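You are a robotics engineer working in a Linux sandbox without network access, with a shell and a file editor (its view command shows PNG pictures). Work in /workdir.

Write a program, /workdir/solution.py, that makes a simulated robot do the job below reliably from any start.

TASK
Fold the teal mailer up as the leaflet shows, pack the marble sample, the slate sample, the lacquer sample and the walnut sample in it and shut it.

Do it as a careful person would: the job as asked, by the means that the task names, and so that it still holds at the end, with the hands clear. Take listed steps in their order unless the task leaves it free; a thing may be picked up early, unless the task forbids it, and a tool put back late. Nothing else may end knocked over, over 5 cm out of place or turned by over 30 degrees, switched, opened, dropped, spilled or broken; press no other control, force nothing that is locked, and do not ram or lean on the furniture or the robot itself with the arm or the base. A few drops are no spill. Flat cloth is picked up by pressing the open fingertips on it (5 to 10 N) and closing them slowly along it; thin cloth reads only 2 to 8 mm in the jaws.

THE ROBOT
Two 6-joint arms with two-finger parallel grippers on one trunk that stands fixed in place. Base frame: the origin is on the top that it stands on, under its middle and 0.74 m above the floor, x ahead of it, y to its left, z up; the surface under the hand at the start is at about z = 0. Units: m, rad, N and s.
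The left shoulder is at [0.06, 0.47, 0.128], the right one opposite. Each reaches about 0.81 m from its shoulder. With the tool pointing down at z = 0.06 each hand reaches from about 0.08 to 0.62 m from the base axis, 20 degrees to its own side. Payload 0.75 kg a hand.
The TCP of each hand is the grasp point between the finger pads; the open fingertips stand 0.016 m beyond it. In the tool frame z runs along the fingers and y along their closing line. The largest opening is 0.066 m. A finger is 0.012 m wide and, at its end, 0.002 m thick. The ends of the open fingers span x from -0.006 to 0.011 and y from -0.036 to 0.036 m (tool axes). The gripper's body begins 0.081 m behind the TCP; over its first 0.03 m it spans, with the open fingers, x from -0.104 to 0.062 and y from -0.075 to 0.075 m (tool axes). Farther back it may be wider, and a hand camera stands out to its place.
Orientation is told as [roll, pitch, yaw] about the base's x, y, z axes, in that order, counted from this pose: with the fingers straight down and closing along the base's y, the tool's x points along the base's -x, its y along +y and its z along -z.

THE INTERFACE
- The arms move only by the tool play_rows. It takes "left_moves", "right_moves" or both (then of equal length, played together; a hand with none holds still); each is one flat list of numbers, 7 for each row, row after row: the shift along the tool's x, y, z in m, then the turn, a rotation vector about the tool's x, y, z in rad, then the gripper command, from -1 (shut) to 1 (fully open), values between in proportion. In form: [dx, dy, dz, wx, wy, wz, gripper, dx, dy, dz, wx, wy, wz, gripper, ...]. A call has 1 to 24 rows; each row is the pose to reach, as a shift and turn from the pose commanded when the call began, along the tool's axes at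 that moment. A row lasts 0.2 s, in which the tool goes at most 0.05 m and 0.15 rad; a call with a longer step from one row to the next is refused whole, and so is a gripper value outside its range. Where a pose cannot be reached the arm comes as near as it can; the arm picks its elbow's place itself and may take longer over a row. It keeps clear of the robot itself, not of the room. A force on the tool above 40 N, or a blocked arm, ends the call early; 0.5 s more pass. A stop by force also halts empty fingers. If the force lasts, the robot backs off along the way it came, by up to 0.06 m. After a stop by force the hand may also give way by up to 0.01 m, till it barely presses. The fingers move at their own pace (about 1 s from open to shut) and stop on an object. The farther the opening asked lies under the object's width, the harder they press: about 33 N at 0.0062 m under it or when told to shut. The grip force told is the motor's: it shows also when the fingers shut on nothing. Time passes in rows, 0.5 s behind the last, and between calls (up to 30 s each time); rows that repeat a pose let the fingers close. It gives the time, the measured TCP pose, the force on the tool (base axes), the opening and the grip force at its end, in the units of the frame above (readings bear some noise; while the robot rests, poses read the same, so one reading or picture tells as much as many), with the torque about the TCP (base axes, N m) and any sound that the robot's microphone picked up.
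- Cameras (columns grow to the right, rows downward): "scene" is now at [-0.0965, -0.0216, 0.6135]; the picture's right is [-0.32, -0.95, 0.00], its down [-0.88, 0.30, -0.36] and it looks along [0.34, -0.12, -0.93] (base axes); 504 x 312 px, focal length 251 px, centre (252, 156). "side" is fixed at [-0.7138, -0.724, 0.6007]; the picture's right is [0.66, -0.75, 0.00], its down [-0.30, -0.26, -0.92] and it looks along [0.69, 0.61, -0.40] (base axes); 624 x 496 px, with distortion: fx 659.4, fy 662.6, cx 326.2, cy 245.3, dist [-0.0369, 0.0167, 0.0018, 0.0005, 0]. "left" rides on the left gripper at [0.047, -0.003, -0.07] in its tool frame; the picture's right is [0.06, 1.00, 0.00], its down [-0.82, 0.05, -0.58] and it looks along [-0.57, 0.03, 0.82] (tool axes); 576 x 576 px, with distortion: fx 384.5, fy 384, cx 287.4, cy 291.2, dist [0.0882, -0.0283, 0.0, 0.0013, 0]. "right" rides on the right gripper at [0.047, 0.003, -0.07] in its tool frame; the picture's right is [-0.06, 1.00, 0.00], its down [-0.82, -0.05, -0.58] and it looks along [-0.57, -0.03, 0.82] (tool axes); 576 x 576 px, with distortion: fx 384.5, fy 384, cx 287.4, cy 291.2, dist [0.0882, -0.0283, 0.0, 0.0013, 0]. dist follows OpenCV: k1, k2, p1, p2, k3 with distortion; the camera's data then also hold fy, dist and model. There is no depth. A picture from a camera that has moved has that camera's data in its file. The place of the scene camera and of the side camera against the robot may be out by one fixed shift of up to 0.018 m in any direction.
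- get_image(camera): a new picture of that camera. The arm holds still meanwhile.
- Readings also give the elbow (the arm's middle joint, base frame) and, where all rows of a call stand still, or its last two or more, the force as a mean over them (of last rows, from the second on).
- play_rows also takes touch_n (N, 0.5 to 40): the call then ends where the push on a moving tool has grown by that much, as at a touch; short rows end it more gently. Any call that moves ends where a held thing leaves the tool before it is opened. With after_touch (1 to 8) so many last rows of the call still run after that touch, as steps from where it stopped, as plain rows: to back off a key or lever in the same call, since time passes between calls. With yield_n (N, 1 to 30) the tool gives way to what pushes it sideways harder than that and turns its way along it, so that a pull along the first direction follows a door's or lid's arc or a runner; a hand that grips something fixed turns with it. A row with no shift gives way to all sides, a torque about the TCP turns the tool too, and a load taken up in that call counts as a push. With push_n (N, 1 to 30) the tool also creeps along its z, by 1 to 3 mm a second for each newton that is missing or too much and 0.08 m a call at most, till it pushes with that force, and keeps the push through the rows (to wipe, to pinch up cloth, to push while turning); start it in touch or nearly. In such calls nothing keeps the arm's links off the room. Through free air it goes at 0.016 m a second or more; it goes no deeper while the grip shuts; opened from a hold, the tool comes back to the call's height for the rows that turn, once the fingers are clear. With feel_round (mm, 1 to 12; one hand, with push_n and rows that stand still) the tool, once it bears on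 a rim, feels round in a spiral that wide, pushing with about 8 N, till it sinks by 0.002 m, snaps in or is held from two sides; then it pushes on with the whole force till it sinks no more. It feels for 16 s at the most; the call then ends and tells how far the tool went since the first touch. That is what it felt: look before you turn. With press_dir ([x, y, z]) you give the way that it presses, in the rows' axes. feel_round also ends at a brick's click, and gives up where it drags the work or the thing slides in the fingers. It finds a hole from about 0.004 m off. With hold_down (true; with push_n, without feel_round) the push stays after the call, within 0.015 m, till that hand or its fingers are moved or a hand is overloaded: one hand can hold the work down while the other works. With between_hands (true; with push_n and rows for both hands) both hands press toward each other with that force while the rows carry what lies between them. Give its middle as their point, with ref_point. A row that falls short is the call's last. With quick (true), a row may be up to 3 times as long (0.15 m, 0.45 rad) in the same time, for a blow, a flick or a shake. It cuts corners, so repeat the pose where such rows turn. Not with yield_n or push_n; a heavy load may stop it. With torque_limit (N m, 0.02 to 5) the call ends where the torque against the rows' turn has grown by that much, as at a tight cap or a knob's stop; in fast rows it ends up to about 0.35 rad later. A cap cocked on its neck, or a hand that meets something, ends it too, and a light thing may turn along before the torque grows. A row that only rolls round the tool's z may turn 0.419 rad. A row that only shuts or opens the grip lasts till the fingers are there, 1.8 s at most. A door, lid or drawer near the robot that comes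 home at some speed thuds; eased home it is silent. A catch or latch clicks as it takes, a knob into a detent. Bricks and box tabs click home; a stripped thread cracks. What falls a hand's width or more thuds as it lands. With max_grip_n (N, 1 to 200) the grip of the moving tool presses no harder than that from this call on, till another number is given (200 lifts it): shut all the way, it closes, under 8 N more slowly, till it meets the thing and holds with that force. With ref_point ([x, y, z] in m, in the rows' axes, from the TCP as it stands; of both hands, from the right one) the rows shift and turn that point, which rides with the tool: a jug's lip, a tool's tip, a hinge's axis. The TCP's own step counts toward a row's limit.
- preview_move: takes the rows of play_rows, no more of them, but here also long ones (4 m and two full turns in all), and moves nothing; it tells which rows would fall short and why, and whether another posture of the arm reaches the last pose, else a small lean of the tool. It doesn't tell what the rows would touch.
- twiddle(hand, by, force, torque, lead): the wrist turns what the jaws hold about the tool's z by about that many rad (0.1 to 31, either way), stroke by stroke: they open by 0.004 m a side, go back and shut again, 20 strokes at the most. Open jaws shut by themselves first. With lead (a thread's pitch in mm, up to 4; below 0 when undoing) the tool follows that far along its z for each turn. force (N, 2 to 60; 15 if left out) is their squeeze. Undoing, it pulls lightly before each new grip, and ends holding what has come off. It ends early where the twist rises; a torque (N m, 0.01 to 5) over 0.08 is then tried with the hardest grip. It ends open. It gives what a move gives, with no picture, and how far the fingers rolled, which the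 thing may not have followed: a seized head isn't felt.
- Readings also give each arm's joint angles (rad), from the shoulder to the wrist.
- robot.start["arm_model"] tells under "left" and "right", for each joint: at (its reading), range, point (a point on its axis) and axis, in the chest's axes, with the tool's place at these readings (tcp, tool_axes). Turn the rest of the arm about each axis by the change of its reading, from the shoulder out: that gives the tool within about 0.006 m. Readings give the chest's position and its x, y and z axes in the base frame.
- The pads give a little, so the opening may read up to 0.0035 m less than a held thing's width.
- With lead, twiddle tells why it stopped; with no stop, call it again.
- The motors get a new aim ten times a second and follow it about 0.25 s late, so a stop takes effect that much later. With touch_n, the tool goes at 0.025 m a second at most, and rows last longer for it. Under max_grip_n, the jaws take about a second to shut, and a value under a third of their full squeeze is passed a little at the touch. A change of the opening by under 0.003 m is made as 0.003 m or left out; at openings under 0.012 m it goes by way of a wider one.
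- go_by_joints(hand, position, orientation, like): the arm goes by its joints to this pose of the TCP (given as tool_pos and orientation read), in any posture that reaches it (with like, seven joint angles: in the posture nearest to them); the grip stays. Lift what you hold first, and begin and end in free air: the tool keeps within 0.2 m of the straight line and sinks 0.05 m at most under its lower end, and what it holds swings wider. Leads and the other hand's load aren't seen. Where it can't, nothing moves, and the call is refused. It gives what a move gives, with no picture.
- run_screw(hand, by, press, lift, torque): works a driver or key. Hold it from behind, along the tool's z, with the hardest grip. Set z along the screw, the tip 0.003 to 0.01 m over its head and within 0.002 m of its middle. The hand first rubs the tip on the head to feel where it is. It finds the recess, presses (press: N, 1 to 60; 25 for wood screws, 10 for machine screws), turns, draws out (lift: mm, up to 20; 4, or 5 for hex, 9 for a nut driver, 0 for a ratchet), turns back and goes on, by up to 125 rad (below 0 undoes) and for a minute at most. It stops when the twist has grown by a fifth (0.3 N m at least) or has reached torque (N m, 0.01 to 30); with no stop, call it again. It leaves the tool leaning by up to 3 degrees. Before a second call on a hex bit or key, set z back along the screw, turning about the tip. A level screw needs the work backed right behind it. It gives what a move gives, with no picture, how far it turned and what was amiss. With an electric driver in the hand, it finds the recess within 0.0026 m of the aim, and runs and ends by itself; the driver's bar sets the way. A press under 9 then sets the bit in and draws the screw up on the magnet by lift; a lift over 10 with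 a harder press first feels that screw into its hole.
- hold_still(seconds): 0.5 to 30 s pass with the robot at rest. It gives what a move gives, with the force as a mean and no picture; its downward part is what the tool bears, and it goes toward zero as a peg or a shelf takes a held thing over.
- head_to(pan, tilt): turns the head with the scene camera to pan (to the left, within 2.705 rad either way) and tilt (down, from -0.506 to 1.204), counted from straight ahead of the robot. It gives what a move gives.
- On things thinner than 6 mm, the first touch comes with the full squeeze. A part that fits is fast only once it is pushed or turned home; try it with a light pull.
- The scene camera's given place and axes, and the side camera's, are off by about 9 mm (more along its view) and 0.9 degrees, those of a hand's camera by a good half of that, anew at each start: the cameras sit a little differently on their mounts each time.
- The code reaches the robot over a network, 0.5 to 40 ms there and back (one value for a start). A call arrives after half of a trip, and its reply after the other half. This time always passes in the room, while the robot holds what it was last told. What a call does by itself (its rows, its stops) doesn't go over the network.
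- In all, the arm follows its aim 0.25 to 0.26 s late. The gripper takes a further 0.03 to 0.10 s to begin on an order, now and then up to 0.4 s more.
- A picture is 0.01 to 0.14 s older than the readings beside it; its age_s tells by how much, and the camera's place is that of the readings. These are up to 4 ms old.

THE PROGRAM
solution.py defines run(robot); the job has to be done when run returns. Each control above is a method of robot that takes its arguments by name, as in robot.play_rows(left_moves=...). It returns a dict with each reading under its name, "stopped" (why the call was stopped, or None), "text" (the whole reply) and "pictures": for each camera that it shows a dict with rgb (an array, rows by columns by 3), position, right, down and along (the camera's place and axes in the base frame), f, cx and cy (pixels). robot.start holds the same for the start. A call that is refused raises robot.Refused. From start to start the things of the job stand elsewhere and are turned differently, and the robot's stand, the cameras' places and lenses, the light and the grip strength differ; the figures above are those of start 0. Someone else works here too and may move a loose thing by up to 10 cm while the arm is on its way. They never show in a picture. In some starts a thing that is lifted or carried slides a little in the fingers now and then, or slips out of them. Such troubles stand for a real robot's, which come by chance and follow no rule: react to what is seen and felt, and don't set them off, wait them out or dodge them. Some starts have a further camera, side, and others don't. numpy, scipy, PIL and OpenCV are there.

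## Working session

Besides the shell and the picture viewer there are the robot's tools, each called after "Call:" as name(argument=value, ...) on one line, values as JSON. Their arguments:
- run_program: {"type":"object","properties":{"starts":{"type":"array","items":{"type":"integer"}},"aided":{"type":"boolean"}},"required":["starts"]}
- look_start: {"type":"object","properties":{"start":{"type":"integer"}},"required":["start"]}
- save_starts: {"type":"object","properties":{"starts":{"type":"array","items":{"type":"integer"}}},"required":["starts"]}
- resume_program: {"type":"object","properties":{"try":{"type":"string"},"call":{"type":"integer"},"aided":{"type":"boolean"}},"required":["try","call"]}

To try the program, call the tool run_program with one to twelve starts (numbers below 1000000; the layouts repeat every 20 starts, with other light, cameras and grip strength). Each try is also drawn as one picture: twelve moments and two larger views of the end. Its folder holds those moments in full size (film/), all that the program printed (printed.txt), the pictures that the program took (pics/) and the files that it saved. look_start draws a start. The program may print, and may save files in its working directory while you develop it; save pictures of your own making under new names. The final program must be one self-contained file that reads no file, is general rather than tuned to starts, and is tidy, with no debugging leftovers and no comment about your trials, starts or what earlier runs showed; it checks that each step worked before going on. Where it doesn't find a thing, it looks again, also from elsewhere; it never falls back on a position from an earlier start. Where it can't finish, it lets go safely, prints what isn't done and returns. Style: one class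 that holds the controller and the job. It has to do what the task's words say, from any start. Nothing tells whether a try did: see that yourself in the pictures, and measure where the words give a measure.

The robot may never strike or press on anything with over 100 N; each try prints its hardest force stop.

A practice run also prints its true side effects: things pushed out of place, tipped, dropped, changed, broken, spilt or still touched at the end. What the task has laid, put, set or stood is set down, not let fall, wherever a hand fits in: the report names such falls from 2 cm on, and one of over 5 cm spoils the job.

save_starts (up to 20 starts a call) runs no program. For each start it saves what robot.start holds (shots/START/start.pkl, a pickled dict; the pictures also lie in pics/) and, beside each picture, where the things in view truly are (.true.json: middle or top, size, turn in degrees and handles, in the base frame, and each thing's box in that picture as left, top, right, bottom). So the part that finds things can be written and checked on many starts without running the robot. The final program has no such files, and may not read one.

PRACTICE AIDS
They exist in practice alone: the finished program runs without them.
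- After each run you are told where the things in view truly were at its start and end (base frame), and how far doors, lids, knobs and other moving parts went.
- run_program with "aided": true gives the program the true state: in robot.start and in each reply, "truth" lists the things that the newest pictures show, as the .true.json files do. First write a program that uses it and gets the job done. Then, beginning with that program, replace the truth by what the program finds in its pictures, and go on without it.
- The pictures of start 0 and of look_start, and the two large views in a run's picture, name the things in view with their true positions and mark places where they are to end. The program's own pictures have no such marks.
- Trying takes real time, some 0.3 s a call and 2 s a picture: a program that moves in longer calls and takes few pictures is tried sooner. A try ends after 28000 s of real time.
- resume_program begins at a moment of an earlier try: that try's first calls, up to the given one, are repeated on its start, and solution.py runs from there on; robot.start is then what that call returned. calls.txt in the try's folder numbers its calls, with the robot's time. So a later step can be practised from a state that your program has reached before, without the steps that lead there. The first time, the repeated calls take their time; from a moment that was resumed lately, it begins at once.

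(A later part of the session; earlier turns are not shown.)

Call:
run_program(starts=[111,113,112,116,120,137,138,121,125,128,135,123], aided=true)

```text
start 111: the program ran to its end; ended at 1184 s after 829 calls; force stops 1, the hardest at 40 N; side effects: none; picture: runs/081_start111/film.png
truly, at the start (base frame, m): teal mailer middle [0.132, 0.177, 0.002], turned -106.0 degrees; marble sample middle [0.065, -0.29, 0.014], turned -20.0 degrees; teal mailer inside top [0.136, 0.175, 0.003], turned -106.0 degrees; slate sample middle [0.174, -0.235, 0.014], turned -20.0 degrees; lacquer sample middle [0.137, -0.321, 0.014], turned -26.0 degrees; walnut sample middle [0.102, -0.204, 0.014], turned -26.0 degrees; teal mailer right lid wing middle [0.279, 0.018, 0.002], turned to 0.0 degrees (shut 90.0, open 0.0); teal mailer right back ear middle [0.186, 0.033, 0.002], turned to 0.0 degrees (shut 90.0, open 0.0); teal mailer lid middle [0.309, 0.125, 0.002], turned to -0.0 degrees (shut 90.0, open 0.0); teal mailer tuck flap middle [0.393, 0.1, 0.002], turned to -0.0 degrees (shut 90.0, open 0.0); teal mailer back wall middle [0.221, 0.15, 0.002], turned to -0.0 degrees (shut 90.0, open 0.0); teal mailer right outer wall middle [0.095, 0.052, 0.002], turned to 0.0 degrees (shut 90.0, open 0.0); teal mailer right wall top middle [0.086, 0.018, 0.002], turned to 0.0 degrees (shut 90.0, open 0.0); teal mailer right inner wall middle [0.076, -0.015, 0.002], turned to 0.0 degrees (shut 90.0, open 0.0); mailer leaflet middle [0.557, 0.12, 0.133], turned -100.0 degrees; teal mailer left lid wing middle [0.341, 0.23, 0.002], turned to 0.0 degrees (shut 90.0, open 0.0)
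truly, at the end (base frame, m): teal mailer middle [0.234, 0.069, 0.002], turned -90.0 degrees; marble sample middle [0.263, 0.109, 0.011], turned 89.0 degrees; teal mailer inside top [0.238, 0.069, 0.003], turned -90.0 degrees; slate sample middle [0.272, 0.034, 0.011], turned 0.0 degrees; lacquer sample middle [0.217, 0.105, 0.019], turned 89.0 degrees; walnut sample middle [0.214, 0.033, 0.011], turned 180.0 degrees; blue pyjama top middle [0.324, -0.4, 0.029], its own corners (two of the hem, then the upper outer ends) [[0.372, -0.42, 0.002], [0.306, -0.414, 0.001], [0.238, -0.42, 0.001], [0.389, -0.362, 0.001]], the middle of its top edge [0.269, -0.385, 0.022], 20% lying open; teal mailer left wall top middle [0.234, 0.164, 0.065], turned to 80.7 degrees (shut 90.0, open 0.0); sample board middle [0.119, -0.262, 0.005], turned -23.0 degrees; teal mailer left back ear middle [0.267, 0.165, 0.031], turned to 89.6 degrees (shut 90.0, open 0.0); teal mailer left outer wall middle [0.234, 0.168, 0.033], turned to 89.6 degrees (shut 90.0, open 0.0); teal mailer left inner wall middle [0.234, 0.161, 0.035], turned to 98.6 degrees (shut 90.0, open 0.0); fingertip towel middle [0.28, 0.71, 0.023], its own corners [[0.336, 0.695, 0.003], [0.292, 0.608, 0.003], [0.227, 0.621, 0.003], [0.358, 0.745, 0.003]], 27% lying open; teal mailer left lid wing middle [0.234, 0.157, 0.039], turned to 89.1 degrees (shut 90.0, open 0.0); teal mailer left front ear middle [0.199, 0.164, 0.032], turned to 89.5 degrees (shut 90.0, open 0.0); fingertip towel middle [0.454, 0.679, 0.019], its own corners [[0.475, 0.755, 0.003], [0.546, 0.674, 0.003], [0.334, 0.617, 0.003], [0.465, 0.736, 0.029]], 33% lying open
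truly, parts that move: teal mailer right lid wing turns from 90 (shut) to 0 (open) degrees: 0 at the start, 0 to 157.5 on the way, 89.1 at the end; teal mailer right back ear turns from 90 (shut) to 0 (open) degrees: 0 at the start, -37.2 to 159.9 on the way, 89.6 at the end; teal mailer lid turns from 90 (shut) to 0 (open) degrees: -0 at the start, -6.7 to 91.1 on the way, 91.1 at the end; teal mailer tuck flap turns from 90 (shut) to 0 (open) degrees: -0 at the start, -1.4 to 125.6 on the way, 88.5 at the end; teal mailer back wall turns from 90 (shut) to 0 (open) degrees: -0 at the start, -0 to 150 on the way, 91.1 at the end; teal mailer right outer wall turns from 90 (shut) to 0 (open) degrees: 0 at the start, -0.1 to 91.1 on the way, 89.6 at the end; teal mailer right wall top turns from 90 (shut) to 0 (open) degrees: 0 at the start, -0.1 to 98.8 on the way, 80.3 at the end; teal mailer right inner wall turns from 90 (shut) to 0 (open) degrees: 0 at the start, 0 to 121.1 on the way, 99 at the end

start 113: the program ran to its end; ended at 1209 s after 838 calls; force stops 0; side effects: none; picture: runs/081_start113/film.png
truly, at the start (base frame, m): teal mailer middle [0.139, 0.148, 0.002], turned -106.0 degrees; marble sample middle [0.068, -0.225, 0.014], turned -120.0 degrees; teal mailer inside top [0.143, 0.147, 0.003], turned -106.0 degrees; slate sample middle [0.104, -0.341, 0.014], turned -120.0 degrees; lacquer sample middle [0.025, -0.29, 0.014], turned -126.0 degrees; walnut sample middle [0.147, -0.276, 0.014], turned -126.0 degrees; blue pyjama top middle [0.324, -0.4, 0.029], its own corners (two of the hem, then the upper outer ends) [[0.372, -0.42, 0.002], [0.306, -0.414, 0.001], [0.238, -0.42, 0.001], [0.389, -0.362, 0.001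]], the middle of its top edge [0.269, -0.385, 0.022], 20% lying open; fingertip towel middle [0.454, 0.679, 0.019], its own corners [[0.475, 0.755, 0.003], [0.546, 0.674, 0.003], [0.334, 0.617, 0.003], [0.465, 0.736, 0.029]], 33% lying open; teal mailer left inner wall middle [0.193, 0.34, 0.002], turned to 0.0 degrees (shut 90.0, open 0.0); fingertip towel middle [0.28, 0.71, 0.023], its own corners [[0.336, 0.695, 0.003], [0.292, 0.608, 0.003], [0.227, 0.621, 0.003], [0.358, 0.745, 0.003]], 27% lying open; teal mailer left back ear middle [0.261, 0.241, 0.002], turned to 0.0 degrees (shut 90.0, open 0.0); teal mailer left wall top middle [0.184, 0.307, 0.002], turned to 0.0 degrees (shut 90.0, open 0.0); teal mailer left lid wing middle [0.348, 0.204, 0.002], turned to 0.0 degrees (shut 90.0, open 0.0); teal mailer left outer wall middle [0.174, 0.273, 0.002], turned to 0.0 degrees (shut 90.0, open 0.0); sample board middle [0.086, -0.283, 0.005], turned -123.0 degrees; teal mailer left front ear middle [0.084, 0.29, 0.002], turned to -0.0 degrees (shut 90.0, open 0.0)
truly, at the end (base frame, m): teal mailer middle [0.243, 0.064, 0.002], turned -90.0 degrees; marble sample middle [0.278, 0.104, 0.011], turned 180.0 degrees; teal mailer inside top [0.247, 0.064, 0.003], turned -90.0 degrees; slate sample middle [0.282, 0.028, 0.011], turned 0.0 degrees; lacquer sample middle [0.226, 0.1, 0.011], turned -1.0 degrees; walnut sample middle [0.225, 0.028, 0.011], turned -1.0 degrees; blue pyjama top middle [0.324, -0.4, 0.029], its own corners (two of the hem, then the upper outer ends) [[0.372, -0.42, 0.002], [0.306, -0.414, 0.001], [0.238, -0.42, 0.001], [0.389, -0.362, 0.001]], the middle of its top edge [0.269, -0.385, 0.022], 20% lying open; teal mailer left wall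 top middle [0.243, 0.159, 0.065], turned to 80.6 degrees (shut 90.0, open 0.0); teal mailer left back ear middle [0.277, 0.159, 0.031], turned to 89.6 degrees (shut 90.0, open 0.0); teal mailer left outer wall middle [0.243, 0.162, 0.033], turned to 89.6 degrees (shut 90.0, open 0.0); fingertip towel middle [0.28, 0.71, 0.023], its own corners [[0.336, 0.695, 0.003], [0.292, 0.608, 0.003], [0.227, 0.621, 0.003], [0.358, 0.745, 0.003]], 27% lying open; sample board middle [0.086, -0.283, 0.005], turned -123.0 degrees; teal mailer left inner wall middle [0.243, 0.155, 0.035], turned to 98.7 degrees (shut 90.0, open 0.0); fingertip towel middle [0.454, 0.679, 0.019], its own corners [[0.475, 0.755, 0.003], [0.546, 0.674, 0.003], [0.334, 0.617, 0.003], [0.465, 0.736, 0.029]], 33% lying open; teal mailer left lid wing middle [0.244, 0.151, 0.039], turned to 89.1 degrees (shut 90.0, open 0.0); teal mailer left front ear middle [0.209, 0.159, 0.032], turned to 89.5 degrees (shut 90.0, open 0.0)
truly, parts that move: teal mailer left inner wall turns from 90 (shut) to 0 (open) degrees: 0 at the start, 0 to 118.2 on the way, 98.7 at the end; teal mailer left back ear turns from 90 (shut) to 0 (open) degrees: 0 at the start, -16.5 to 157 on the way, 89.6 at the end; teal mailer left wall top turns from 90 (shut) to 0 (open) degrees: 0 at the start, -0.4 to 97.4 on the way, 80.6 at the end; teal mailer left lid wing turns from 90 (shut) to 0 (open) degrees: 0 at the start, 0 to 156.1 on the way, 89.1 at the end; teal mailer left outer wall turns from 90 (shut) to 0 (open) degrees: 0 at the start, -0.1 to 90.5 on the way, 89.6 at the end; teal mailer left front ear turns from 90 (shut) to 0 (open) degrees: -0 at the start, -31.7 to 146.5 on the way, 89.5 at the end; teal mailer lid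 turns from 90 (shut) to 0 (open) degrees: -0 at the start, -6.5 to 91 on the way, 91 at the end; teal mailer tuck flap turns from 90 (shut) to 0 (open) degrees: -0 at the start, -1.3 to 118.7 on the way, 88.6 at the end

start 112: the program ran to its end; ended at 1125 s after 795 calls; force stops 1, the hardest at 40 N; side effects: none; picture: runs/081_start112/film.png
truly, at the start (base frame, m): teal mailer middle [0.109, 0.161, 0.002], turned -88.0 degrees; marble sample middle [0.035, -0.335, 0.014], turned 21.0 degrees; teal mailer inside top [0.113, 0.161, 0.003], turned -88.0 degrees; slate sample middle [0.08, -0.222, 0.014], turned 21.0 degrees; lacquer sample middle [0.109, -0.311, 0.014], turned 15.0 degrees; walnut sample middle [0.006, -0.246, 0.014], turned 15.0 degrees; teal mailer right lid wing middle [0.299, 0.058, 0.002], turned to 0.0 degrees (shut 90.0, open 0.0); teal mailer right back ear middle [0.206, 0.042, 0.002], turned to 0.0 degrees (shut 90.0, open 0.0); blue pyjama top middle [0.324, -0.4, 0.029], its own corners (two of the hem, then the upper outer ends) [[0.372, -0.42, 0.002], [0.306, -0.414, 0.001], [0.238, -0.42, 0.001], [0.389, -0.362, 0.001]], the middle of its top edge [0.269, -0.385, 0.022], 20% lying open; teal mailer right wall top middle [0.116, -0.004, 0.002], turned to 0.0 degrees (shut 90.0, open 0.0); teal mailer right inner wall middle [0.117, -0.038, 0.002], turned to 0.0 degrees (shut 90.0, open 0.0); teal mailer right outer wall middle [0.115, 0.031, 0.002], turned to 0.0 degrees (shut 90.0, open 0.0); teal mailer lid middle [0.294, 0.168, 0.002], turned to -0.0 degrees (shut 90.0, open 0.0); teal mailer back wall middle [0.202, 0.164, 0.002], turned to -0.0 degrees (shut 90.0, open 0.0); teal mailer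 tuck flap middle [0.381, 0.172, 0.002], turned to -0.0 degrees (shut 90.0, open 0.0); teal mailer right front ear middle [0.023, 0.035, 0.002], turned to -0.0 degrees (shut 90.0, open 0.0)
truly, at the end (base frame, m): teal mailer middle [0.236, 0.074, 0.002], turned -89.0 degrees; marble sample middle [0.267, 0.113, 0.011], turned 91.0 degrees; teal mailer inside top [0.24, 0.074, 0.003], turned -89.0 degrees; slate sample middle [0.276, 0.04, 0.011], turned -179.0 degrees; lacquer sample middle [0.216, 0.11, 0.011], turned -177.0 degrees; walnut sample middle [0.221, 0.039, 0.011], turned -179.0 degrees; blue pyjama top middle [0.324, -0.4, 0.029], its own corners (two of the hem, then the upper outer ends) [[0.372, -0.42, 0.002], [0.306, -0.414, 0.001], [0.238, -0.42, 0.001], [0.389, -0.362, 0.001]], the middle of its top edge [0.269, -0.385, 0.022], 20% lying open; teal mailer left wall top middle [0.235, 0.169, 0.065], turned to 80.6 degrees (shut 90.0, open 0.0); fingertip towel middle [0.28, 0.71, 0.023], its own corners [[0.336, 0.695, 0.003], [0.292, 0.608, 0.003], [0.227, 0.621, 0.003], [0.358, 0.745, 0.003]], 27% lying open; teal mailer left back ear middle [0.268, 0.169, 0.031], turned to 89.6 degrees (shut 90.0, open 0.0); teal mailer left outer wall middle [0.235, 0.172, 0.033], turned to 89.6 degrees (shut 90.0, open 0.0); teal mailer left inner wall middle [0.235, 0.165, 0.035], turned to 98.7 degrees (shut 90.0, open 0.0); teal mailer left lid wing middle [0.235, 0.161, 0.039], turned to 89.1 degrees (shut 90.0, open 0.0); teal mailer left front ear middle [0.2, 0.168, 0.032], turned to 89.5 degrees (shut 90.0, open 0.0); fingertip towel middle [0.454, 0.679, 0.019], its own corners [[0.475, 0.755, 0.003], [0.546, 0.674, 0.003], [0.334, 0.617, 0.003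], [0.465, 0.736, 0.029]], 33% lying open; mailer leaflet middle [0.52, 0.2, 0.133], turned -96.0 degrees
truly, parts that move: teal mailer right lid wing turns from 90 (shut) to 0 (open) degrees: 0 at the start, 0 to 157.2 on the way, 89.1 at the end; teal mailer right back ear turns from 90 (shut) to 0 (open) degrees: 0 at the start, -32.7 to 154.4 on the way, 89.6 at the end; teal mailer right wall top turns from 90 (shut) to 0 (open) degrees: 0 at the start, -1 to 97.2 on the way, 80.5 at the end; teal mailer right inner wall turns from 90 (shut) to 0 (open) degrees: 0 at the start, -0.1 to 121.9 on the way, 98.8 at the end; teal mailer right outer wall turns from 90 (shut) to 0 (open) degrees: 0 at the start, -0.1 to 91.2 on the way, 89.6 at the end; teal mailer lid turns from 90 (shut) to 0 (open) degrees: -0 at the start, -4.9 to 91 on the way, 91 at the end; teal mailer back wall turns from 90 (shut) to 0 (open) degrees: -0 at the start, -0 to 148.6 on the way, 91.2 at the end; teal mailer tuck flap turns from 90 (shut) to 0 (open) degrees: -0 at the start, -0.8 to 120.1 on the way, 88.6 at the end

start 116: the program ran to its end; ended at 1166 s after 831 calls; force stops 0; side effects: none; picture: runs/081_start116/film.png
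truly, at the start (base frame, m): teal mailer middle [0.149, 0.155, 0.002], turned -102.0 degrees; marble sample middle [0.028, -0.331, 0.014], turned -3.0 degrees; teal mailer inside top [0.153, 0.154, 0.003], turned -102.0 degrees; slate sample middle [0.115, -0.245, 0.014], turned -3.0 degrees; lacquer sample middle [0.106, -0.339, 0.014], turned -9.0 degrees; walnut sample middle [0.038, -0.237, 0.014], turned -9.0 degrees; fingertip towel middle [0.454, 0.679, 0.019], its own corners [[0.475, 0.755, 0.003], [0.546, 0.674, 0.003], [0.334, 0.617, 0.003], [0.464, 0.736, 0.029]], 33% lying open; blue pyjama top middle [0.324, -0.4, 0.029], its own corners (two of the hem, then the upper outer ends) [[0.372, -0.42, 0.002], [0.306, -0.414, 0.001], [0.238, -0.42, 0.001], [0.389, -0.362, 0.001]], the middle of its top edge [0.269, -0.385, 0.022], 20% lying open; teal mailer left inner wall middle [0.191, 0.35, 0.002], turned to 0.0 degrees (shut 90.0, open 0.0); teal mailer left lid wing middle [0.354, 0.224, 0.002], turned to 0.0 degrees (shut 90.0, open 0.0); teal mailer left back ear middle [0.265, 0.256, 0.002], turned to 0.0 degrees (shut 90.0, open 0.0); fingertip towel middle [0.28, 0.71, 0.023], its own corners [[0.336, 0.695, 0.003], [0.292, 0.608, 0.003], [0.227, 0.621, 0.003], [0.358, 0.745, 0.003]], 27% lying open; teal mailer left wall top middle [0.184, 0.316, 0.002], turned to 0.0 degrees (shut 90.0, open 0.0); teal mailer left outer wall middle [0.176, 0.282, 0.002], turned to 0.0 degrees (shut 90.0, open 0.0); mailer leaflet middle [0.556, 0.135, 0.133], turned -79.0 degrees; teal mailer left front ear middle [0.085, 0.294, 0.002], turned to -0.0 degrees (shut 90.0, open 0.0)
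truly, at the end (base frame, m): teal mailer middle [0.242, 0.073, 0.002], turned -91.0 degrees; marble sample middle [0.277, 0.11, 0.011], turned 91.0 degrees; teal mailer inside top [0.246, 0.073, 0.003], turned -91.0 degrees; slate sample middle [0.275, 0.038, 0.011], turned 178.0 degrees; lacquer sample middle [0.224, 0.109, 0.011], turned 91.0 degrees; walnut sample middle [0.219, 0.037, 0.011], turned -2.0 degrees; blue pyjama top middle [0.324, -0.4, 0.029], its own corners (two of the hem, then the upper outer ends) [[0.372, -0.42, 0.002], [0.306, -0.414, 0.001], [0.238, -0.42, 0.001], [0.389, -0.362, 0.001]], the middle of its top edge [0.269, -0.385, 0.022], 20% lying open; teal mailer left wall top middle [0.244, 0.169, 0.065], turned to 80.2 degrees (shut 90.0, open 0.0); teal mailer left back ear middle [0.277, 0.168, 0.031], turned to 89.6 degrees (shut 90.0, open 0.0); teal mailer left outer wall middle [0.244, 0.172, 0.033], turned to 89.6 degrees (shut 90.0, open 0.0); teal mailer left inner wall middle [0.244, 0.165, 0.035], turned to 99.1 degrees (shut 90.0, open 0.0); fingertip towel middle [0.28, 0.71, 0.023], its own corners [[0.336, 0.695, 0.003], [0.292, 0.608, 0.003], [0.227, 0.621, 0.003], [0.358, 0.745, 0.003]], 27% lying open; teal mailer left lid wing middle [0.244, 0.161, 0.039], turned to 89.1 degrees (shut 90.0, open 0.0); teal mailer left front ear middle [0.209, 0.169, 0.032], turned to 89.5 degrees (shut 90.0, open 0.0); fingertip towel middle [0.454, 0.679, 0.019], its own corners [[0.475, 0.755, 0.003], [0.546, 0.674, 0.003], [0.334, 0.617, 0.003], [0.464, 0.736, 0.029]], 33% lying open; sample board middle [0.072, -0.288, 0.005], turned -6.0 degrees
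truly, parts that move: teal mailer left inner wall turns from 90 (shut) to 0 (open) degrees: 0 at the start, 0 to 117.7 on the way, 99.1 at the end; teal mailer left lid wing turns from 90 (shut) to 0 (open) degrees: 0 at the start, 0 to 156.4 on the way, 89.1 at the end; teal mailer left back ear turns from 90 (shut) to 0 (open) degrees: 0 at the start, -14 to 154.4 on the way, 89.6 at the end; teal mailer left wall top turns from 90 (shut) to 0 (open) degrees: 0 at the start, -0.5 to 98 on the way, 80.2 at the end; teal mailer left outer wall turns from 90 (shut) to 0 (open) degrees: 0 at the start, -0.1 to 90.5 on the way, 89.6 at the end; teal mailer left front ear turns from 90 (shut) to 0 (open) degrees: -0 at the start, -39.4 to 146.7 on the way, 89.5 at the end; teal mailer back wall turns from 90 (shut) to 0 (open) degrees: -0 at the start, -0 to 148.7 on the way, 90.9 at the end; teal mailer lid turns from 90 (shut) to 0 (open) degrees: -0 at the start, -5.4 to 91.3 on the way, 91.3 at the end

start 120: the program ran to its end; ended at 1134 s after 811 calls; force stops 1, the hardest at 40 N; side effects: none; picture: runs/081_start120/film.png
truly, at the start (base frame, m): teal mailer middle [0.125, 0.146, 0.002], turned -92.0 degrees; marble sample middle [0.141, -0.23, 0.014], turned 179.0 degrees; teal mailer inside top [0.129, 0.146, 0.003], turned -92.0 degrees; slate sample middle [0.056, -0.318, 0.014], turned 179.0 degrees; lacquer sample middle [0.063, -0.225, 0.014], turned 173.0 degrees; walnut sample middle [0.134, -0.324, 0.014], turned 173.0 degrees; blue pyjama top middle [0.324, -0.4, 0.029], its own corners (two of the hem, then the upper outer ends) [[0.372, -0.42, 0.002], [0.306, -0.414, 0.001], [0.238, -0.42, 0.001], [0.389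, -0.362, 0.001]], the middle of its top edge [0.269, -0.385, 0.022], 20% lying open; fingertip towel middle [0.454, 0.679, 0.019], its own corners [[0.475, 0.755, 0.003], [0.546, 0.674, 0.003], [0.334, 0.617, 0.003], [0.464, 0.736, 0.029]], 33% lying open; sample board middle [0.098, -0.274, 0.005], turned 176.0 degrees; teal mailer left lid wing middle [0.315, 0.249, 0.002], turned to 0.0 degrees (shut 90.0, open 0.0); fingertip towel middle [0.28, 0.71, 0.023], its own corners [[0.336, 0.695, 0.003], [0.292, 0.608, 0.003], [0.227, 0.621, 0.003], [0.358, 0.745, 0.003]], 27% lying open; teal mailer left back ear middle [0.222, 0.265, 0.002], turned to 0.0 degrees (shut 90.0, open 0.0); teal mailer left inner wall middle [0.133, 0.345, 0.002], turned to 0.0 degrees (shut 90.0, open 0.0); teal mailer left wall top middle [0.132, 0.311, 0.002], turned to 0.0 degrees (shut 90.0, open 0.0); teal mailer left outer wall middle [0.13, 0.276, 0.002], turned to 0.0 degrees (shut 90.0, open 0.0); teal mailer tuck flap middle [0.397, 0.135, 0.002], turned to -0.0 degrees (shut 90.0, open 0.0)
truly, at the end (base frame, m): teal mailer middle [0.245, 0.071, 0.002], turned -91.0 degrees; marble sample middle [0.282, 0.109, 0.011], turned 178.0 degrees; teal mailer inside top [0.249, 0.071, 0.003], turned -91.0 degrees; slate sample middle [0.278, 0.036, 0.011], turned -91.0 degrees; lacquer sample middle [0.227, 0.106, 0.011], turned -1.0 degrees; walnut sample middle [0.229, 0.038, 0.019], turned -91.0 degrees; blue pyjama top middle [0.324, -0.4, 0.029], its own corners (two of the hem, then the upper outer ends) [[0.372, -0.42, 0.002], [0.306, -0.414, 0.001], [0.238, -0.42, 0.001], [0.389, -0.362, 0.001]], the middle of its top edge [0.269, -0.385, 0.022], 20% lying open; teal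 mailer left wall top middle [0.247, 0.166, 0.065], turned to 82.2 degrees (shut 90.0, open 0.0); teal mailer left outer wall middle [0.247, 0.169, 0.033], turned to 89.6 degrees (shut 90.0, open 0.0); teal mailer left back ear middle [0.28, 0.165, 0.031], turned to 89.6 degrees (shut 90.0, open 0.0); teal mailer left inner wall middle [0.247, 0.162, 0.034], turned to 97.1 degrees (shut 90.0, open 0.0); teal mailer left lid wing middle [0.247, 0.158, 0.039], turned to 89.1 degrees (shut 90.0, open 0.0); fingertip towel middle [0.28, 0.71, 0.023], its own corners [[0.336, 0.695, 0.003], [0.292, 0.608, 0.003], [0.227, 0.621, 0.003], [0.358, 0.745, 0.003]], 27% lying open; sample board middle [0.099, -0.274, 0.005], turned 176.0 degrees; teal mailer left front ear middle [0.212, 0.167, 0.032], turned to 89.5 degrees (shut 90.0, open 0.0); fingertip towel middle [0.454, 0.679, 0.019], its own corners [[0.475, 0.755, 0.003], [0.546, 0.674, 0.003], [0.334, 0.617, 0.003], [0.464, 0.736, 0.029]], 33% lying open
truly, parts that move: teal mailer left lid wing turns from 90 (shut) to 0 (open) degrees: 0 at the start, 0 to 156.5 on the way, 89.1 at the end; teal mailer left back ear turns from 90 (shut) to 0 (open) degrees: 0 at the start, -14.7 to 155 on the way, 89.6 at the end; teal mailer left inner wall turns from 90 (shut) to 0 (open) degrees: 0 at the start, -0.1 to 118.1 on the way, 97.1 at the end; teal mailer left wall top turns from 90 (shut) to 0 (open) degrees: 0 at the start, -0.4 to 95.9 on the way, 82.2 at the end; teal mailer left outer wall turns from 90 (shut) to 0 (open) degrees: 0 at the start, -0.1 to 90.5 on the way, 89.6 at the end; teal mailer tuck flap turns from 90 (shut) to 0 (open) degrees: -0 at the start, -2.7 to 119.4 on the way, 88.3 at the end; teal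 mailer lid turns from 90 (shut) to 0 (open) degrees: -0 at the start, -5.7 to 91.3 on the way, 91.2 at the end; teal mailer back wall turns from 90 (shut) to 0 (open) degrees: -0 at the start, -0 to 148.9 on the way, 91 at the end

start 137: the program ran to its end; ended at 1182 s after 820 calls; force stops 1, the hardest at 40 N; side effects: none; picture: runs/081_start137/film.png
truly, at the start (base frame, m): teal mailer middle [0.041, 0.184, 0.002], turned -109.0 degrees; marble sample middle [0.126, -0.253, 0.014], turned 129.0 degrees; teal mailer inside top [0.045, 0.183, 0.003], turned -109.0 degrees; slate sample middle [0.005, -0.246, 0.014], turned 129.0 degrees; lacquer sample middle [0.081, -0.19, 0.014], turned 123.0 degrees; walnut sample middle [0.05, -0.309, 0.014], turned 123.0 degrees; teal mailer tuck flap middle [0.299, 0.097, 0.002], turned to -0.0 degrees (shut 90.0, open 0.0); teal mailer right lid wing middle [0.181, 0.02, 0.002], turned to 0.0 degrees (shut 90.0, open 0.0); teal mailer lid middle [0.216, 0.125, 0.002], turned to -0.0 degrees (shut 90.0, open 0.0); blue pyjama top middle [0.324, -0.4, 0.029], its own corners (two of the hem, then the upper outer ends) [[0.372, -0.42, 0.002], [0.306, -0.414, 0.001], [0.238, -0.42, 0.001], [0.389, -0.362, 0.001]], the middle of its top edge [0.269, -0.385, 0.022], 20% lying open; teal mailer right back ear middle [0.089, 0.039, 0.002], turned to 0.0 degrees (shut 90.0, open 0.0); teal mailer back wall middle [0.129, 0.154, 0.002], turned to -0.0 degrees (shut 90.0, open 0.0); teal mailer left lid wing middle [0.252, 0.229, 0.002], turned to 0.0 degrees (shut 90.0, open 0.0); mailer leaflet middle [0.544, 0.195, 0.133], turned -73.0 degrees; teal mailer right outer wall middle [-0.001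, 0.061, 0.002], turned to 0.0 degrees (shut 90.0, open 0.0); teal mailer left back ear middle [0.167, 0.271, 0.002], turned to 0.0 degrees (shut 90.0, open 0.0)
truly, at the end (base frame, m): teal mailer middle [0.239, 0.068, 0.002], turned -89.0 degrees; marble sample middle [0.274, 0.106, 0.011], turned 1.0 degrees; teal mailer inside top [0.243, 0.068, 0.003], turned -89.0 degrees; slate sample middle [0.278, 0.032, 0.011], turned 180.0 degrees; lacquer sample middle [0.219, 0.102, 0.011], turned 1.0 degrees; walnut sample middle [0.222, 0.031, 0.011], turned -179.0 degrees; blue pyjama top middle [0.324, -0.4, 0.029], its own corners (two of the hem, then the upper outer ends) [[0.372, -0.42, 0.002], [0.306, -0.414, 0.001], [0.238, -0.42, 0.001], [0.389, -0.362, 0.001]], the middle of its top edge [0.269, -0.385, 0.022], 20% lying open; teal mailer left wall top middle [0.238, 0.163, 0.065], turned to 81.1 degrees (shut 90.0, open 0.0); teal mailer left back ear middle [0.271, 0.164, 0.031], turned to 89.6 degrees (shut 90.0, open 0.0); teal mailer left outer wall middle [0.238, 0.167, 0.033], turned to 89.6 degrees (shut 90.0, open 0.0); fingertip towel middle [0.28, 0.71, 0.023], its own corners [[0.336, 0.695, 0.003], [0.292, 0.608, 0.003], [0.227, 0.621, 0.003], [0.358, 0.745, 0.003]], 27% lying open; teal mailer left inner wall middle [0.238, 0.16, 0.035], turned to 98.2 degrees (shut 90.0, open 0.0); teal mailer left lid wing middle [0.238, 0.156, 0.039], turned to 89.1 degrees (shut 90.0, open 0.0); fingertip towel middle [0.454, 0.679, 0.019], its own corners [[0.475, 0.755, 0.003], [0.546, 0.674, 0.003], [0.334, 0.617, 0.003], [0.464, 0.736, 0.029]], 33% lying open; teal mailer left front ear middle [0.204, 0.163, 0.032], turned to 89.5 degrees (shut 90.0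, open 0.0); mailer leaflet middle [0.544, 0.195, 0.133], turned -73.0 degrees
truly, parts that move: teal mailer tuck flap turns from 90 (shut) to 0 (open) degrees: -0 at the start, -1.3 to 124.8 on the way, 88.5 at the end; teal mailer right lid wing turns from 90 (shut) to 0 (open) degrees: 0 at the start, 0 to 157.4 on the way, 89.1 at the end; teal mailer lid turns from 90 (shut) to 0 (open) degrees: -0 at the start, -6.4 to 91.1 on the way, 91.1 at the end; teal mailer right back ear turns from 90 (shut) to 0 (open) degrees: 0 at the start, -36.2 to 153.7 on the way, 89.6 at the end; teal mailer back wall turns from 90 (shut) to 0 (open) degrees: -0 at the start, -0 to 149.7 on the way, 91.1 at the end; teal mailer left lid wing turns from 90 (shut) to 0 (open) degrees: 0 at the start, 0 to 156.1 on the way, 89.1 at the end; teal mailer right outer wall turns from 90 (shut) to 0 (open) degrees: 0 at the start, -0.1 to 91 on the way, 89.7 at the end; teal mailer left back ear turns from 90 (shut) to 0 (open) degrees: 0 at the start, -16.6 to 153.9 on the way, 89.6 at the end

start 138: the program ran to its end; ended at 1185 s after 845 calls; force stops 0; side effects: none; picture: runs/081_start138/film.png
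truly, at the start (base frame, m): teal mailer middle [0.113, 0.184, 0.002], turned -77.0 degrees; marble sample middle [0.263, -0.21, 0.014], turned 105.0 degrees; teal mailer inside top [0.116, 0.185, 0.003], turned -77.0 degrees; slate sample middle [0.155, -0.153, 0.014], turned 105.0 degrees; lacquer sample middle [0.247, -0.134, 0.014], turned 99.0 degrees; walnut sample middle [0.171, -0.229, 0.014], turned 99.0 degrees; teal mailer right lid wing middle [0.319, 0.12, 0.002], turned to 0.0 degrees (shut 90.0, open 0.0); teal mailer right back ear middle [0.23, 0.086, 0.002], turned to 0.0 degrees (shut 90.0, open 0.0); teal mailer lid middle [0.292, 0.227, 0.002], turned to -0.0 degrees (shut 90.0, open 0.0); teal mailer tuck flap middle [0.377, 0.247, 0.002], turned to -0.0 degrees (shut 90.0, open 0.0); blue pyjama top middle [0.324, -0.4, 0.029], its own corners (two of the hem, then the upper outer ends) [[0.372, -0.42, 0.002], [0.306, -0.414, 0.001], [0.238, -0.42, 0.001], [0.389, -0.362, 0.001]], the middle of its top edge [0.269, -0.385, 0.022], 20% lying open; mailer leaflet middle [0.552, 0.213, 0.133], turned -89.0 degrees; teal mailer right wall top middle [0.151, 0.024, 0.002], turned to 0.0 degrees (shut 90.0, open 0.0); teal mailer right inner wall middle [0.159, -0.01, 0.002], turned to 0.0 degrees (shut 90.0, open 0.0); teal mailer back wall middle [0.203, 0.206, 0.002], turned to -0.0 degrees (shut 90.0, open 0.0); teal mailer right outer wall middle [0.143, 0.058, 0.002], turned to 0.0 degrees (shut 90.0, open 0.0)
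truly, at the end (base frame, m): teal mailer middle [0.234, 0.071, 0.002], turned -89.0 degrees; marble sample middle [0.267, 0.108, 0.011], turned 0.0 degrees; teal mailer inside top [0.238, 0.071, 0.003], turned -89.0 degrees; slate sample middle [0.275, 0.036, 0.011], turned -179.0 degrees; lacquer sample middle [0.213, 0.104, 0.011], turned 0.0 degrees; walnut sample middle [0.213, 0.031, 0.011], turned -176.0 degrees; blue pyjama top middle [0.324, -0.4, 0.029], its own corners (two of the hem, then the upper outer ends) [[0.372, -0.42, 0.002], [0.306, -0.414, 0.001], [0.238, -0.42, 0.001], [0.389, -0.362, 0.001]], the middle of its top edge [0.269, -0.385, 0.022], 20% lying open; teal mailer left wall top middle [0.232, 0.166, 0.065], turned to 88.8 degrees (shut 90.0, open 0.0); fingertip towel middle [0.28, 0.71, 0.023], its own corners [[0.336, 0.695, 0.003], [0.292, 0.608, 0.003], [0.227, 0.621, 0.003], [0.358, 0.745, 0.003]], 27% lying open; teal mailer left back ear middle [0.266, 0.166, 0.031], turned to 89.5 degrees (shut 90.0, open 0.0); teal mailer left outer wall middle [0.232, 0.169, 0.033], turned to 89.6 degrees (shut 90.0, open 0.0); fingertip towel middle [0.454, 0.679, 0.019], its own corners [[0.475, 0.755, 0.003], [0.546, 0.674, 0.003], [0.334, 0.617, 0.003], [0.464, 0.736, 0.029]], 33% lying open; teal mailer left inner wall middle [0.232, 0.162, 0.034], turned to 90.6 degrees (shut 90.0, open 0.0); teal mailer left lid wing middle [0.233, 0.158, 0.039], turned to 89.1 degrees (shut 90.0, open 0.0); sample board middle [0.225, -0.176, 0.005], turned 105.0 degrees; teal mailer left front ear middle [0.198, 0.165, 0.032], turned to 89.5 degrees (shut 90.0, open 0.0)
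truly, parts that move: teal mailer right lid wing turns from 90 (shut) to 0 (open) degrees: 0 at the start, 0 to 157.1 on the way, 89.1 at the end; teal mailer right back ear turns from 90 (shut) to 0 (open) degrees: 0 at the start, -35.8 to 155.3 on the way, 89.6 at the end; teal mailer lid turns from 90 (shut) to 0 (open) degrees: -0 at the start, -5.8 to 91.5 on the way, 91.5 at the end; teal mailer tuck flap turns from 90 (shut) to 0 (open) degrees: -0 at the start, -1.2 to 122.7 on the way, 88.1 at the end; teal mailer right wall top turns from 90 (shut) to 0 (open) degrees: 0 at the start, -0.8 to 95.7 on the way, 80.2 at the end; teal mailer right inner wall turns from 90 (shut) to 0 (open) degrees: 0 at the start, 0 to 120.9 on the way, 99.1 at the end; teal mailer back wall turns from 90 (shut) to 0 (open) degrees: -0 at the start, -0 to 149.4 on the way, 90.7 at the end; teal mailer right outer wall turns from 90 (shut) to 0 (open) degrees: 0 at the start, -0.1 to 91.2 on the way, 89.6 at the end

start 121: the program ran to its end; ended at 1261 s after 898 calls; force stops 0; side effects: none; picture: runs/081_start121/film.png
truly, at the start (base frame, m): teal mailer middle [0.065, 0.177, 0.002], turned -85.0 degrees; marble sample middle [0.039, -0.116, 0.014], turned -92.0 degrees; teal mailer inside top [0.069, 0.177, 0.003], turned -85.0 degrees; slate sample middle [0.126, -0.202, 0.014], turned -92.0 degrees; lacquer sample middle [0.033, -0.194, 0.014], turned -98.0 degrees; walnut sample middle [0.133, -0.124, 0.014], turned -98.0 degrees; teal mailer right lid wing middle [0.258, 0.082, 0.002], turned to 0.0 degrees (shut 90.0, open 0.0); teal mailer tuck flap middle [0.336, 0.199, 0.002], turned to -0.0 degrees (shut 90.0, open 0.0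); teal mailer lid middle [0.248, 0.192, 0.002], turned to -0.0 degrees (shut 90.0, open 0.0); mailer leaflet middle [0.532, 0.239, 0.133], turned -100.0 degrees; teal mailer right back ear middle [0.166, 0.062, 0.002], turned to 0.0 degrees (shut 90.0, open 0.0); teal mailer back wall middle [0.157, 0.184, 0.002], turned to -0.0 degrees (shut 90.0, open 0.0); teal mailer left lid wing middle [0.241, 0.302, 0.002], turned to 0.0 degrees (shut 90.0, open 0.0); teal mailer right outer wall middle [0.075, 0.047, 0.002], turned to 0.0 degrees (shut 90.0, open 0.0); blue pyjama top middle [0.324, -0.4, 0.029], its own corners (two of the hem, then the upper outer ends) [[0.372, -0.42, 0.002], [0.306, -0.414, 0.001], [0.238, -0.42, 0.001], [0.389, -0.362, 0.001]], the middle of its top edge [0.269, -0.385, 0.022], 20% lying open; teal mailer right wall top middle [0.078, 0.012, 0.002], turned to 0.0 degrees (shut 90.0, open 0.0)
truly, at the end (base frame, m): teal mailer middle [0.237, 0.066, 0.002], turned -89.0 degrees; marble sample middle [0.272, 0.105, 0.011], turned -177.0 degrees; teal mailer inside top [0.241, 0.066, 0.003], turned -89.0 degrees; slate sample middle [0.277, 0.03, 0.011], turned 1.0 degrees; lacquer sample middle [0.215, 0.102, 0.011], turned -179.0 degrees; walnut sample middle [0.222, 0.03, 0.011], turned 1.0 degrees; blue pyjama top middle [0.324, -0.4, 0.029], its own corners (two of the hem, then the upper outer ends) [[0.372, -0.42, 0.002], [0.306, -0.414, 0.001], [0.238, -0.42, 0.001], [0.389, -0.362, 0.001]], the middle of its top edge [0.269, -0.385, 0.022], 20% lying open; mailer leaflet middle [0.532, 0.239, 0.133], turned -100.0 degrees; teal mailer left wall top middle [0.236, 0.161, 0.065], turned to 81.4 degrees (shut 90.0, open 0.0);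 teal mailer left back ear middle [0.269, 0.161, 0.031], turned to 89.6 degrees (shut 90.0, open 0.0); teal mailer left outer wall middle [0.236, 0.164, 0.033], turned to 89.6 degrees (shut 90.0, open 0.0); fingertip towel middle [0.28, 0.71, 0.023], its own corners [[0.336, 0.695, 0.003], [0.292, 0.608, 0.003], [0.227, 0.621, 0.003], [0.358, 0.745, 0.003]], 27% lying open; teal mailer left inner wall middle [0.236, 0.157, 0.035], turned to 97.9 degrees (shut 90.0, open 0.0); teal mailer left lid wing middle [0.236, 0.153, 0.039], turned to 89.1 degrees (shut 90.0, open 0.0); fingertip towel middle [0.454, 0.679, 0.019], its own corners [[0.475, 0.755, 0.003], [0.546, 0.674, 0.003], [0.334, 0.617, 0.003], [0.464, 0.736, 0.029]], 33% lying open; teal mailer left front ear middle [0.201, 0.16, 0.032], turned to 89.5 degrees (shut 90.0, open 0.0)
truly, parts that move: teal mailer right lid wing turns from 90 (shut) to 0 (open) degrees: 0 at the start, 0 to 156.8 on the way, 89.1 at the end; teal mailer tuck flap turns from 90 (shut) to 0 (open) degrees: -0 at the start, -1 to 123.2 on the way, 88.6 at the end; teal mailer lid turns from 90 (shut) to 0 (open) degrees: -0 at the start, -5.3 to 91 on the way, 91 at the end; teal mailer right back ear turns from 90 (shut) to 0 (open) degrees: 0 at the start, -33.3 to 152.9 on the way, 89.6 at the end; teal mailer back wall turns from 90 (shut) to 0 (open) degrees: -0 at the start, -0 to 148.8 on the way, 91.2 at the end; teal mailer left lid wing turns from 90 (shut) to 0 (open) degrees: 0 at the start, 0 to 155.6 on the way, 89.1 at the end; teal mailer right outer wall turns from 90 (shut) to 0 (open) degrees: 0 at the start, -0.1 to 90.8 on the way, 89.6 at the end; teal mailer right wall top turns from 90 (shut) to 0 (open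) degrees: 0 at the start, -0.9 to 89.1 on the way, 85.2 at the end

start 125: the program ran to its end; ended at 628 s after 427 calls; force stops 4, the hardest at 43 N; side effects: mailer right roll is still touched; picture: runs/081_start125/film.png
truly, at the start (base frame, m): teal mailer middle [0.035, 0.182, 0.002], turned -72.0 degrees; marble sample middle [0.161, -0.223, 0.014], turned 9.0 degrees; teal mailer inside top [0.039, 0.183, 0.003], turned -72.0 degrees; slate sample middle [0.229, -0.121, 0.014], turned 9.0 degrees; lacquer sample middle [0.239, -0.215, 0.014], turned 3.0 degrees; walnut sample middle [0.151, -0.129, 0.014], turned 3.0 degrees; blue pyjama top middle [0.324, -0.4, 0.029], its own corners (two of the hem, then the upper outer ends) [[0.372, -0.42, 0.002], [0.306, -0.414, 0.001], [0.238, -0.42, 0.001], [0.389, -0.362, 0.001]], the middle of its top edge [0.269, -0.385, 0.022], 20% lying open; teal mailer right lid wing middle [0.246, 0.134, 0.002], turned to 0.0 degrees (shut 90.0, open 0.0); mailer leaflet middle [0.544, 0.041, 0.133], turned -90.0 degrees; teal mailer tuck flap middle [0.294, 0.266, 0.002], turned to -0.0 degrees (shut 90.0, open 0.0); teal mailer right back ear middle [0.16, 0.094, 0.002], turned to 0.0 degrees (shut 90.0, open 0.0); teal mailer lid middle [0.211, 0.239, 0.002], turned to -0.0 degrees (shut 90.0, open 0.0); teal mailer back wall middle [0.124, 0.21, 0.002], turned to -0.0 degrees (shut 90.0, open 0.0); sample board middle [0.195, -0.172, 0.005], turned 6.0 degrees; teal mailer right wall top middle [0.086, 0.025, 0.002], turned to 0.0 degrees (shut 90.0, open 0.0); teal mailer right inner wall middle [0.097, -0.008, 0.002], turned to 0.0 degrees (shut 90.0, open 0.0)
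truly, at the end (base frame, m): teal mailer middle [0.279, -0.328, 0.096], turned -78.0 degrees; marble sample middle [0.161, -0.222, 0.014], turned 9.0 degrees; teal mailer inside top [0.283, -0.327, 0.095], turned -78.0 degrees; slate sample middle [0.235, -0.105, 0.014], turned 9.0 degrees; lacquer sample middle [0.239, -0.214, 0.014], turned 3.0 degrees; walnut sample middle [0.151, -0.129, 0.014], turned 3.0 degrees; teal mailer right wall top middle [0.324, -0.411, 0.19], turned to 25.2 degrees (shut 90.0, open 0.0); teal mailer right inner wall middle [0.329, -0.381, 0.206], turned to 34.0 degrees (shut 90.0, open 0.0); teal mailer right outer wall middle [0.31, -0.415, 0.159], turned to 71.8 degrees (shut 90.0, open 0.0); teal mailer right front ear middle [0.276, -0.404, 0.169], turned to 90.3 degrees (shut 90.0, open 0.0); teal mailer right back ear middle [0.347, -0.401, 0.143], turned to 86.2 degrees (shut 90.0, open 0.0); teal mailer right lid wing middle [0.419, -0.378, 0.205], turned to 1.3 degrees (shut 90.0, open 0.0); teal mailer front wall middle [0.232, -0.318, 0.147], turned to 87.0 degrees (shut 90.0, open 0.0); teal mailer back wall middle [0.352, -0.313, 0.095], turned to 79.4 degrees (shut 90.0, open 0.0); teal mailer lid middle [0.398, -0.277, 0.165], turned to 0.8 degrees (shut 90.0, open 0.0); blue pyjama top middle [0.324, -0.4, 0.029], its own corners (two of the hem, then the upper outer ends) [[0.372, -0.42, 0.002], [0.306, -0.414, 0.001], [0.238, -0.42, 0.001], [0.389, -0.362, 0.001]], the middle of its top edge [0.269, -0.385, 0.022], 20% lying open
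truly, parts that move: teal mailer right lid wing turns from 90 (shut) to 0 (open) degrees: 0 at the start, 0 to 4.9 on the way, 1.3 at the end; teal mailer tuck flap turns from 90 (shut) to 0 (open) degrees: -0 at the start, -1.3 to 0.3 on the way, -1 at the end; teal mailer right back ear turns from 90 (shut) to 0 (open) degrees: 0 at the start, -35.8 to 153 on the way, 86.2 at the end; teal mailer lid turns from 90 (shut) to 0 (open) degrees: -0 at the start, -6.4 to 1.5 on the way, 0.8 at the end; teal mailer back wall turns from 90 (shut) to 0 (open) degrees: -0 at the start, -0 to 149.6 on the way, 79.4 at the end; teal mailer right wall top turns from 90 (shut) to 0 (open) degrees: 0 at the start, -3.2 to 36.9 on the way, 25.2 at the end; teal mailer right inner wall turns from 90 (shut) to 0 (open) degrees: 0 at the start, 0 to 57.5 on the way, 34 at the end; teal mailer right outer wall turns from 90 (shut) to 0 (open) degrees: 0 at the start, -0.2 to 91.7 on the way, 71.8 at the end

start 128: the program ran to its end; ended at 1096 s after 784 calls; force stops 0; side effects: none; picture: runs/081_start128/film.png
truly, at the start (base frame, m): teal mailer middle [0.07, 0.159, 0.002], turned -90.0 degrees; marble sample middle [0.123, -0.212, 0.014], turned 163.0 degrees; teal mailer inside top [0.074, 0.159, 0.003], turned -90.0 degrees; slate sample middle [0.017, -0.272, 0.014], turned 163.0 degrees; lacquer sample middle [0.05, -0.184, 0.014], turned 157.0 degrees; walnut sample middle [0.09, -0.3, 0.014], turned 157.0 degrees; blue pyjama top middle [0.324, -0.4, 0.029], its own corners (two of the hem, then the upper outer ends) [[0.372, -0.42, 0.002], [0.306, -0.414, 0.001], [0.238, -0.42, 0.001], [0.389, -0.362, 0.001]], the middle of its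 top edge [0.269, -0.385, 0.022], 20% lying open; fingertip towel middle [0.454, 0.679, 0.019], its own corners [[0.475, 0.755, 0.003], [0.546, 0.674, 0.003], [0.334, 0.617, 0.003], [0.464, 0.736, 0.029]], 33% lying open; fingertip towel middle [0.28, 0.71, 0.023], its own corners [[0.336, 0.695, 0.003], [0.292, 0.608, 0.003], [0.227, 0.621, 0.003], [0.358, 0.745, 0.003]], 27% lying open; teal mailer left lid wing middle [0.255, 0.27, 0.002], turned to 0.0 degrees (shut 90.0, open 0.0); mailer leaflet middle [0.525, 0.18, 0.133], turned -98.0 degrees; sample board middle [0.07, -0.242, 0.005], turned 160.0 degrees; teal mailer left back ear middle [0.161, 0.281, 0.002], turned to 0.0 degrees (shut 90.0, open 0.0); teal mailer tuck flap middle [0.342, 0.159, 0.002], turned to -0.0 degrees (shut 90.0, open 0.0); teal mailer lid middle [0.254, 0.159, 0.002], turned to -0.0 degrees (shut 90.0, open 0.0); teal mailer left inner wall middle [0.069, 0.358, 0.002], turned to 0.0 degrees (shut 90.0, open 0.0)
truly, at the end (base frame, m): teal mailer middle [0.238, 0.063, 0.002], turned -91.0 degrees; marble sample middle [0.273, 0.1, 0.011], turned -2.0 degrees; teal mailer inside top [0.242, 0.063, 0.003], turned -91.0 degrees; slate sample middle [0.273, 0.025, 0.011], turned -1.0 degrees; lacquer sample middle [0.219, 0.1, 0.011], turned -1.0 degrees; walnut sample middle [0.221, 0.029, 0.011], turned -89.0 degrees; blue pyjama top middle [0.324, -0.4, 0.029], its own corners (two of the hem, then the upper outer ends) [[0.372, -0.42, 0.002], [0.306, -0.414, 0.001], [0.238, -0.42, 0.001], [0.389, -0.362, 0.001]], the middle of its top edge [0.269, -0.385, 0.022], 20% lying open; teal mailer left wall top middle [0.241, 0.158, 0.065], turned to 82.6 degrees (shut 90.0, open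 0.0); teal mailer left back ear middle [0.274, 0.157, 0.031], turned to 89.6 degrees (shut 90.0, open 0.0); teal mailer left outer wall middle [0.241, 0.161, 0.033], turned to 89.6 degrees (shut 90.0, open 0.0); teal mailer left inner wall middle [0.241, 0.154, 0.034], turned to 96.7 degrees (shut 90.0, open 0.0); teal mailer left lid wing middle [0.241, 0.15, 0.039], turned to 89.1 degrees (shut 90.0, open 0.0); fingertip towel middle [0.28, 0.71, 0.023], its own corners [[0.336, 0.695, 0.003], [0.292, 0.608, 0.003], [0.227, 0.621, 0.003], [0.358, 0.745, 0.003]], 27% lying open; teal mailer left front ear middle [0.206, 0.159, 0.032], turned to 89.5 degrees (shut 90.0, open 0.0); fingertip towel middle [0.454, 0.679, 0.019], its own corners [[0.475, 0.755, 0.003], [0.546, 0.674, 0.003], [0.334, 0.617, 0.003], [0.464, 0.736, 0.029]], 33% lying open; mailer leaflet middle [0.525, 0.18, 0.133], turned -98.0 degrees
truly, parts that move: teal mailer left lid wing turns from 90 (shut) to 0 (open) degrees: 0 at the start, 0 to 156.3 on the way, 89.1 at the end; teal mailer left back ear turns from 90 (shut) to 0 (open) degrees: 0 at the start, -14.6 to 156.3 on the way, 89.6 at the end; teal mailer tuck flap turns from 90 (shut) to 0 (open) degrees: -0 at the start, -0.9 to 123.6 on the way, 88.5 at the end; teal mailer lid turns from 90 (shut) to 0 (open) degrees: -0 at the start, -5.2 to 91.1 on the way, 91.1 at the end; teal mailer left inner wall turns from 90 (shut) to 0 (open) degrees: 0 at the start, 0 to 109.4 on the way, 96.7 at the end; teal mailer right outer wall turns from 90 (shut) to 0 (open) degrees: 0 at the start, -0.1 to 91.1 on the way, 89.6 at the end; teal mailer right back ear turns from 90 (shut) to 0 (open) degrees: 0 at the start, -33.6 to 154.2 on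 the way, 89.6 at the end; teal mailer back wall turns from 90 (shut) to 0 (open) degrees: -0 at the start, -0 to 148.9 on the way, 91.1 at the end

start 135: the program ran to its end; ended at 1212 s after 848 calls; force stops 1, the hardest at 40 N; side effects: none; picture: runs/081_start135/film.png
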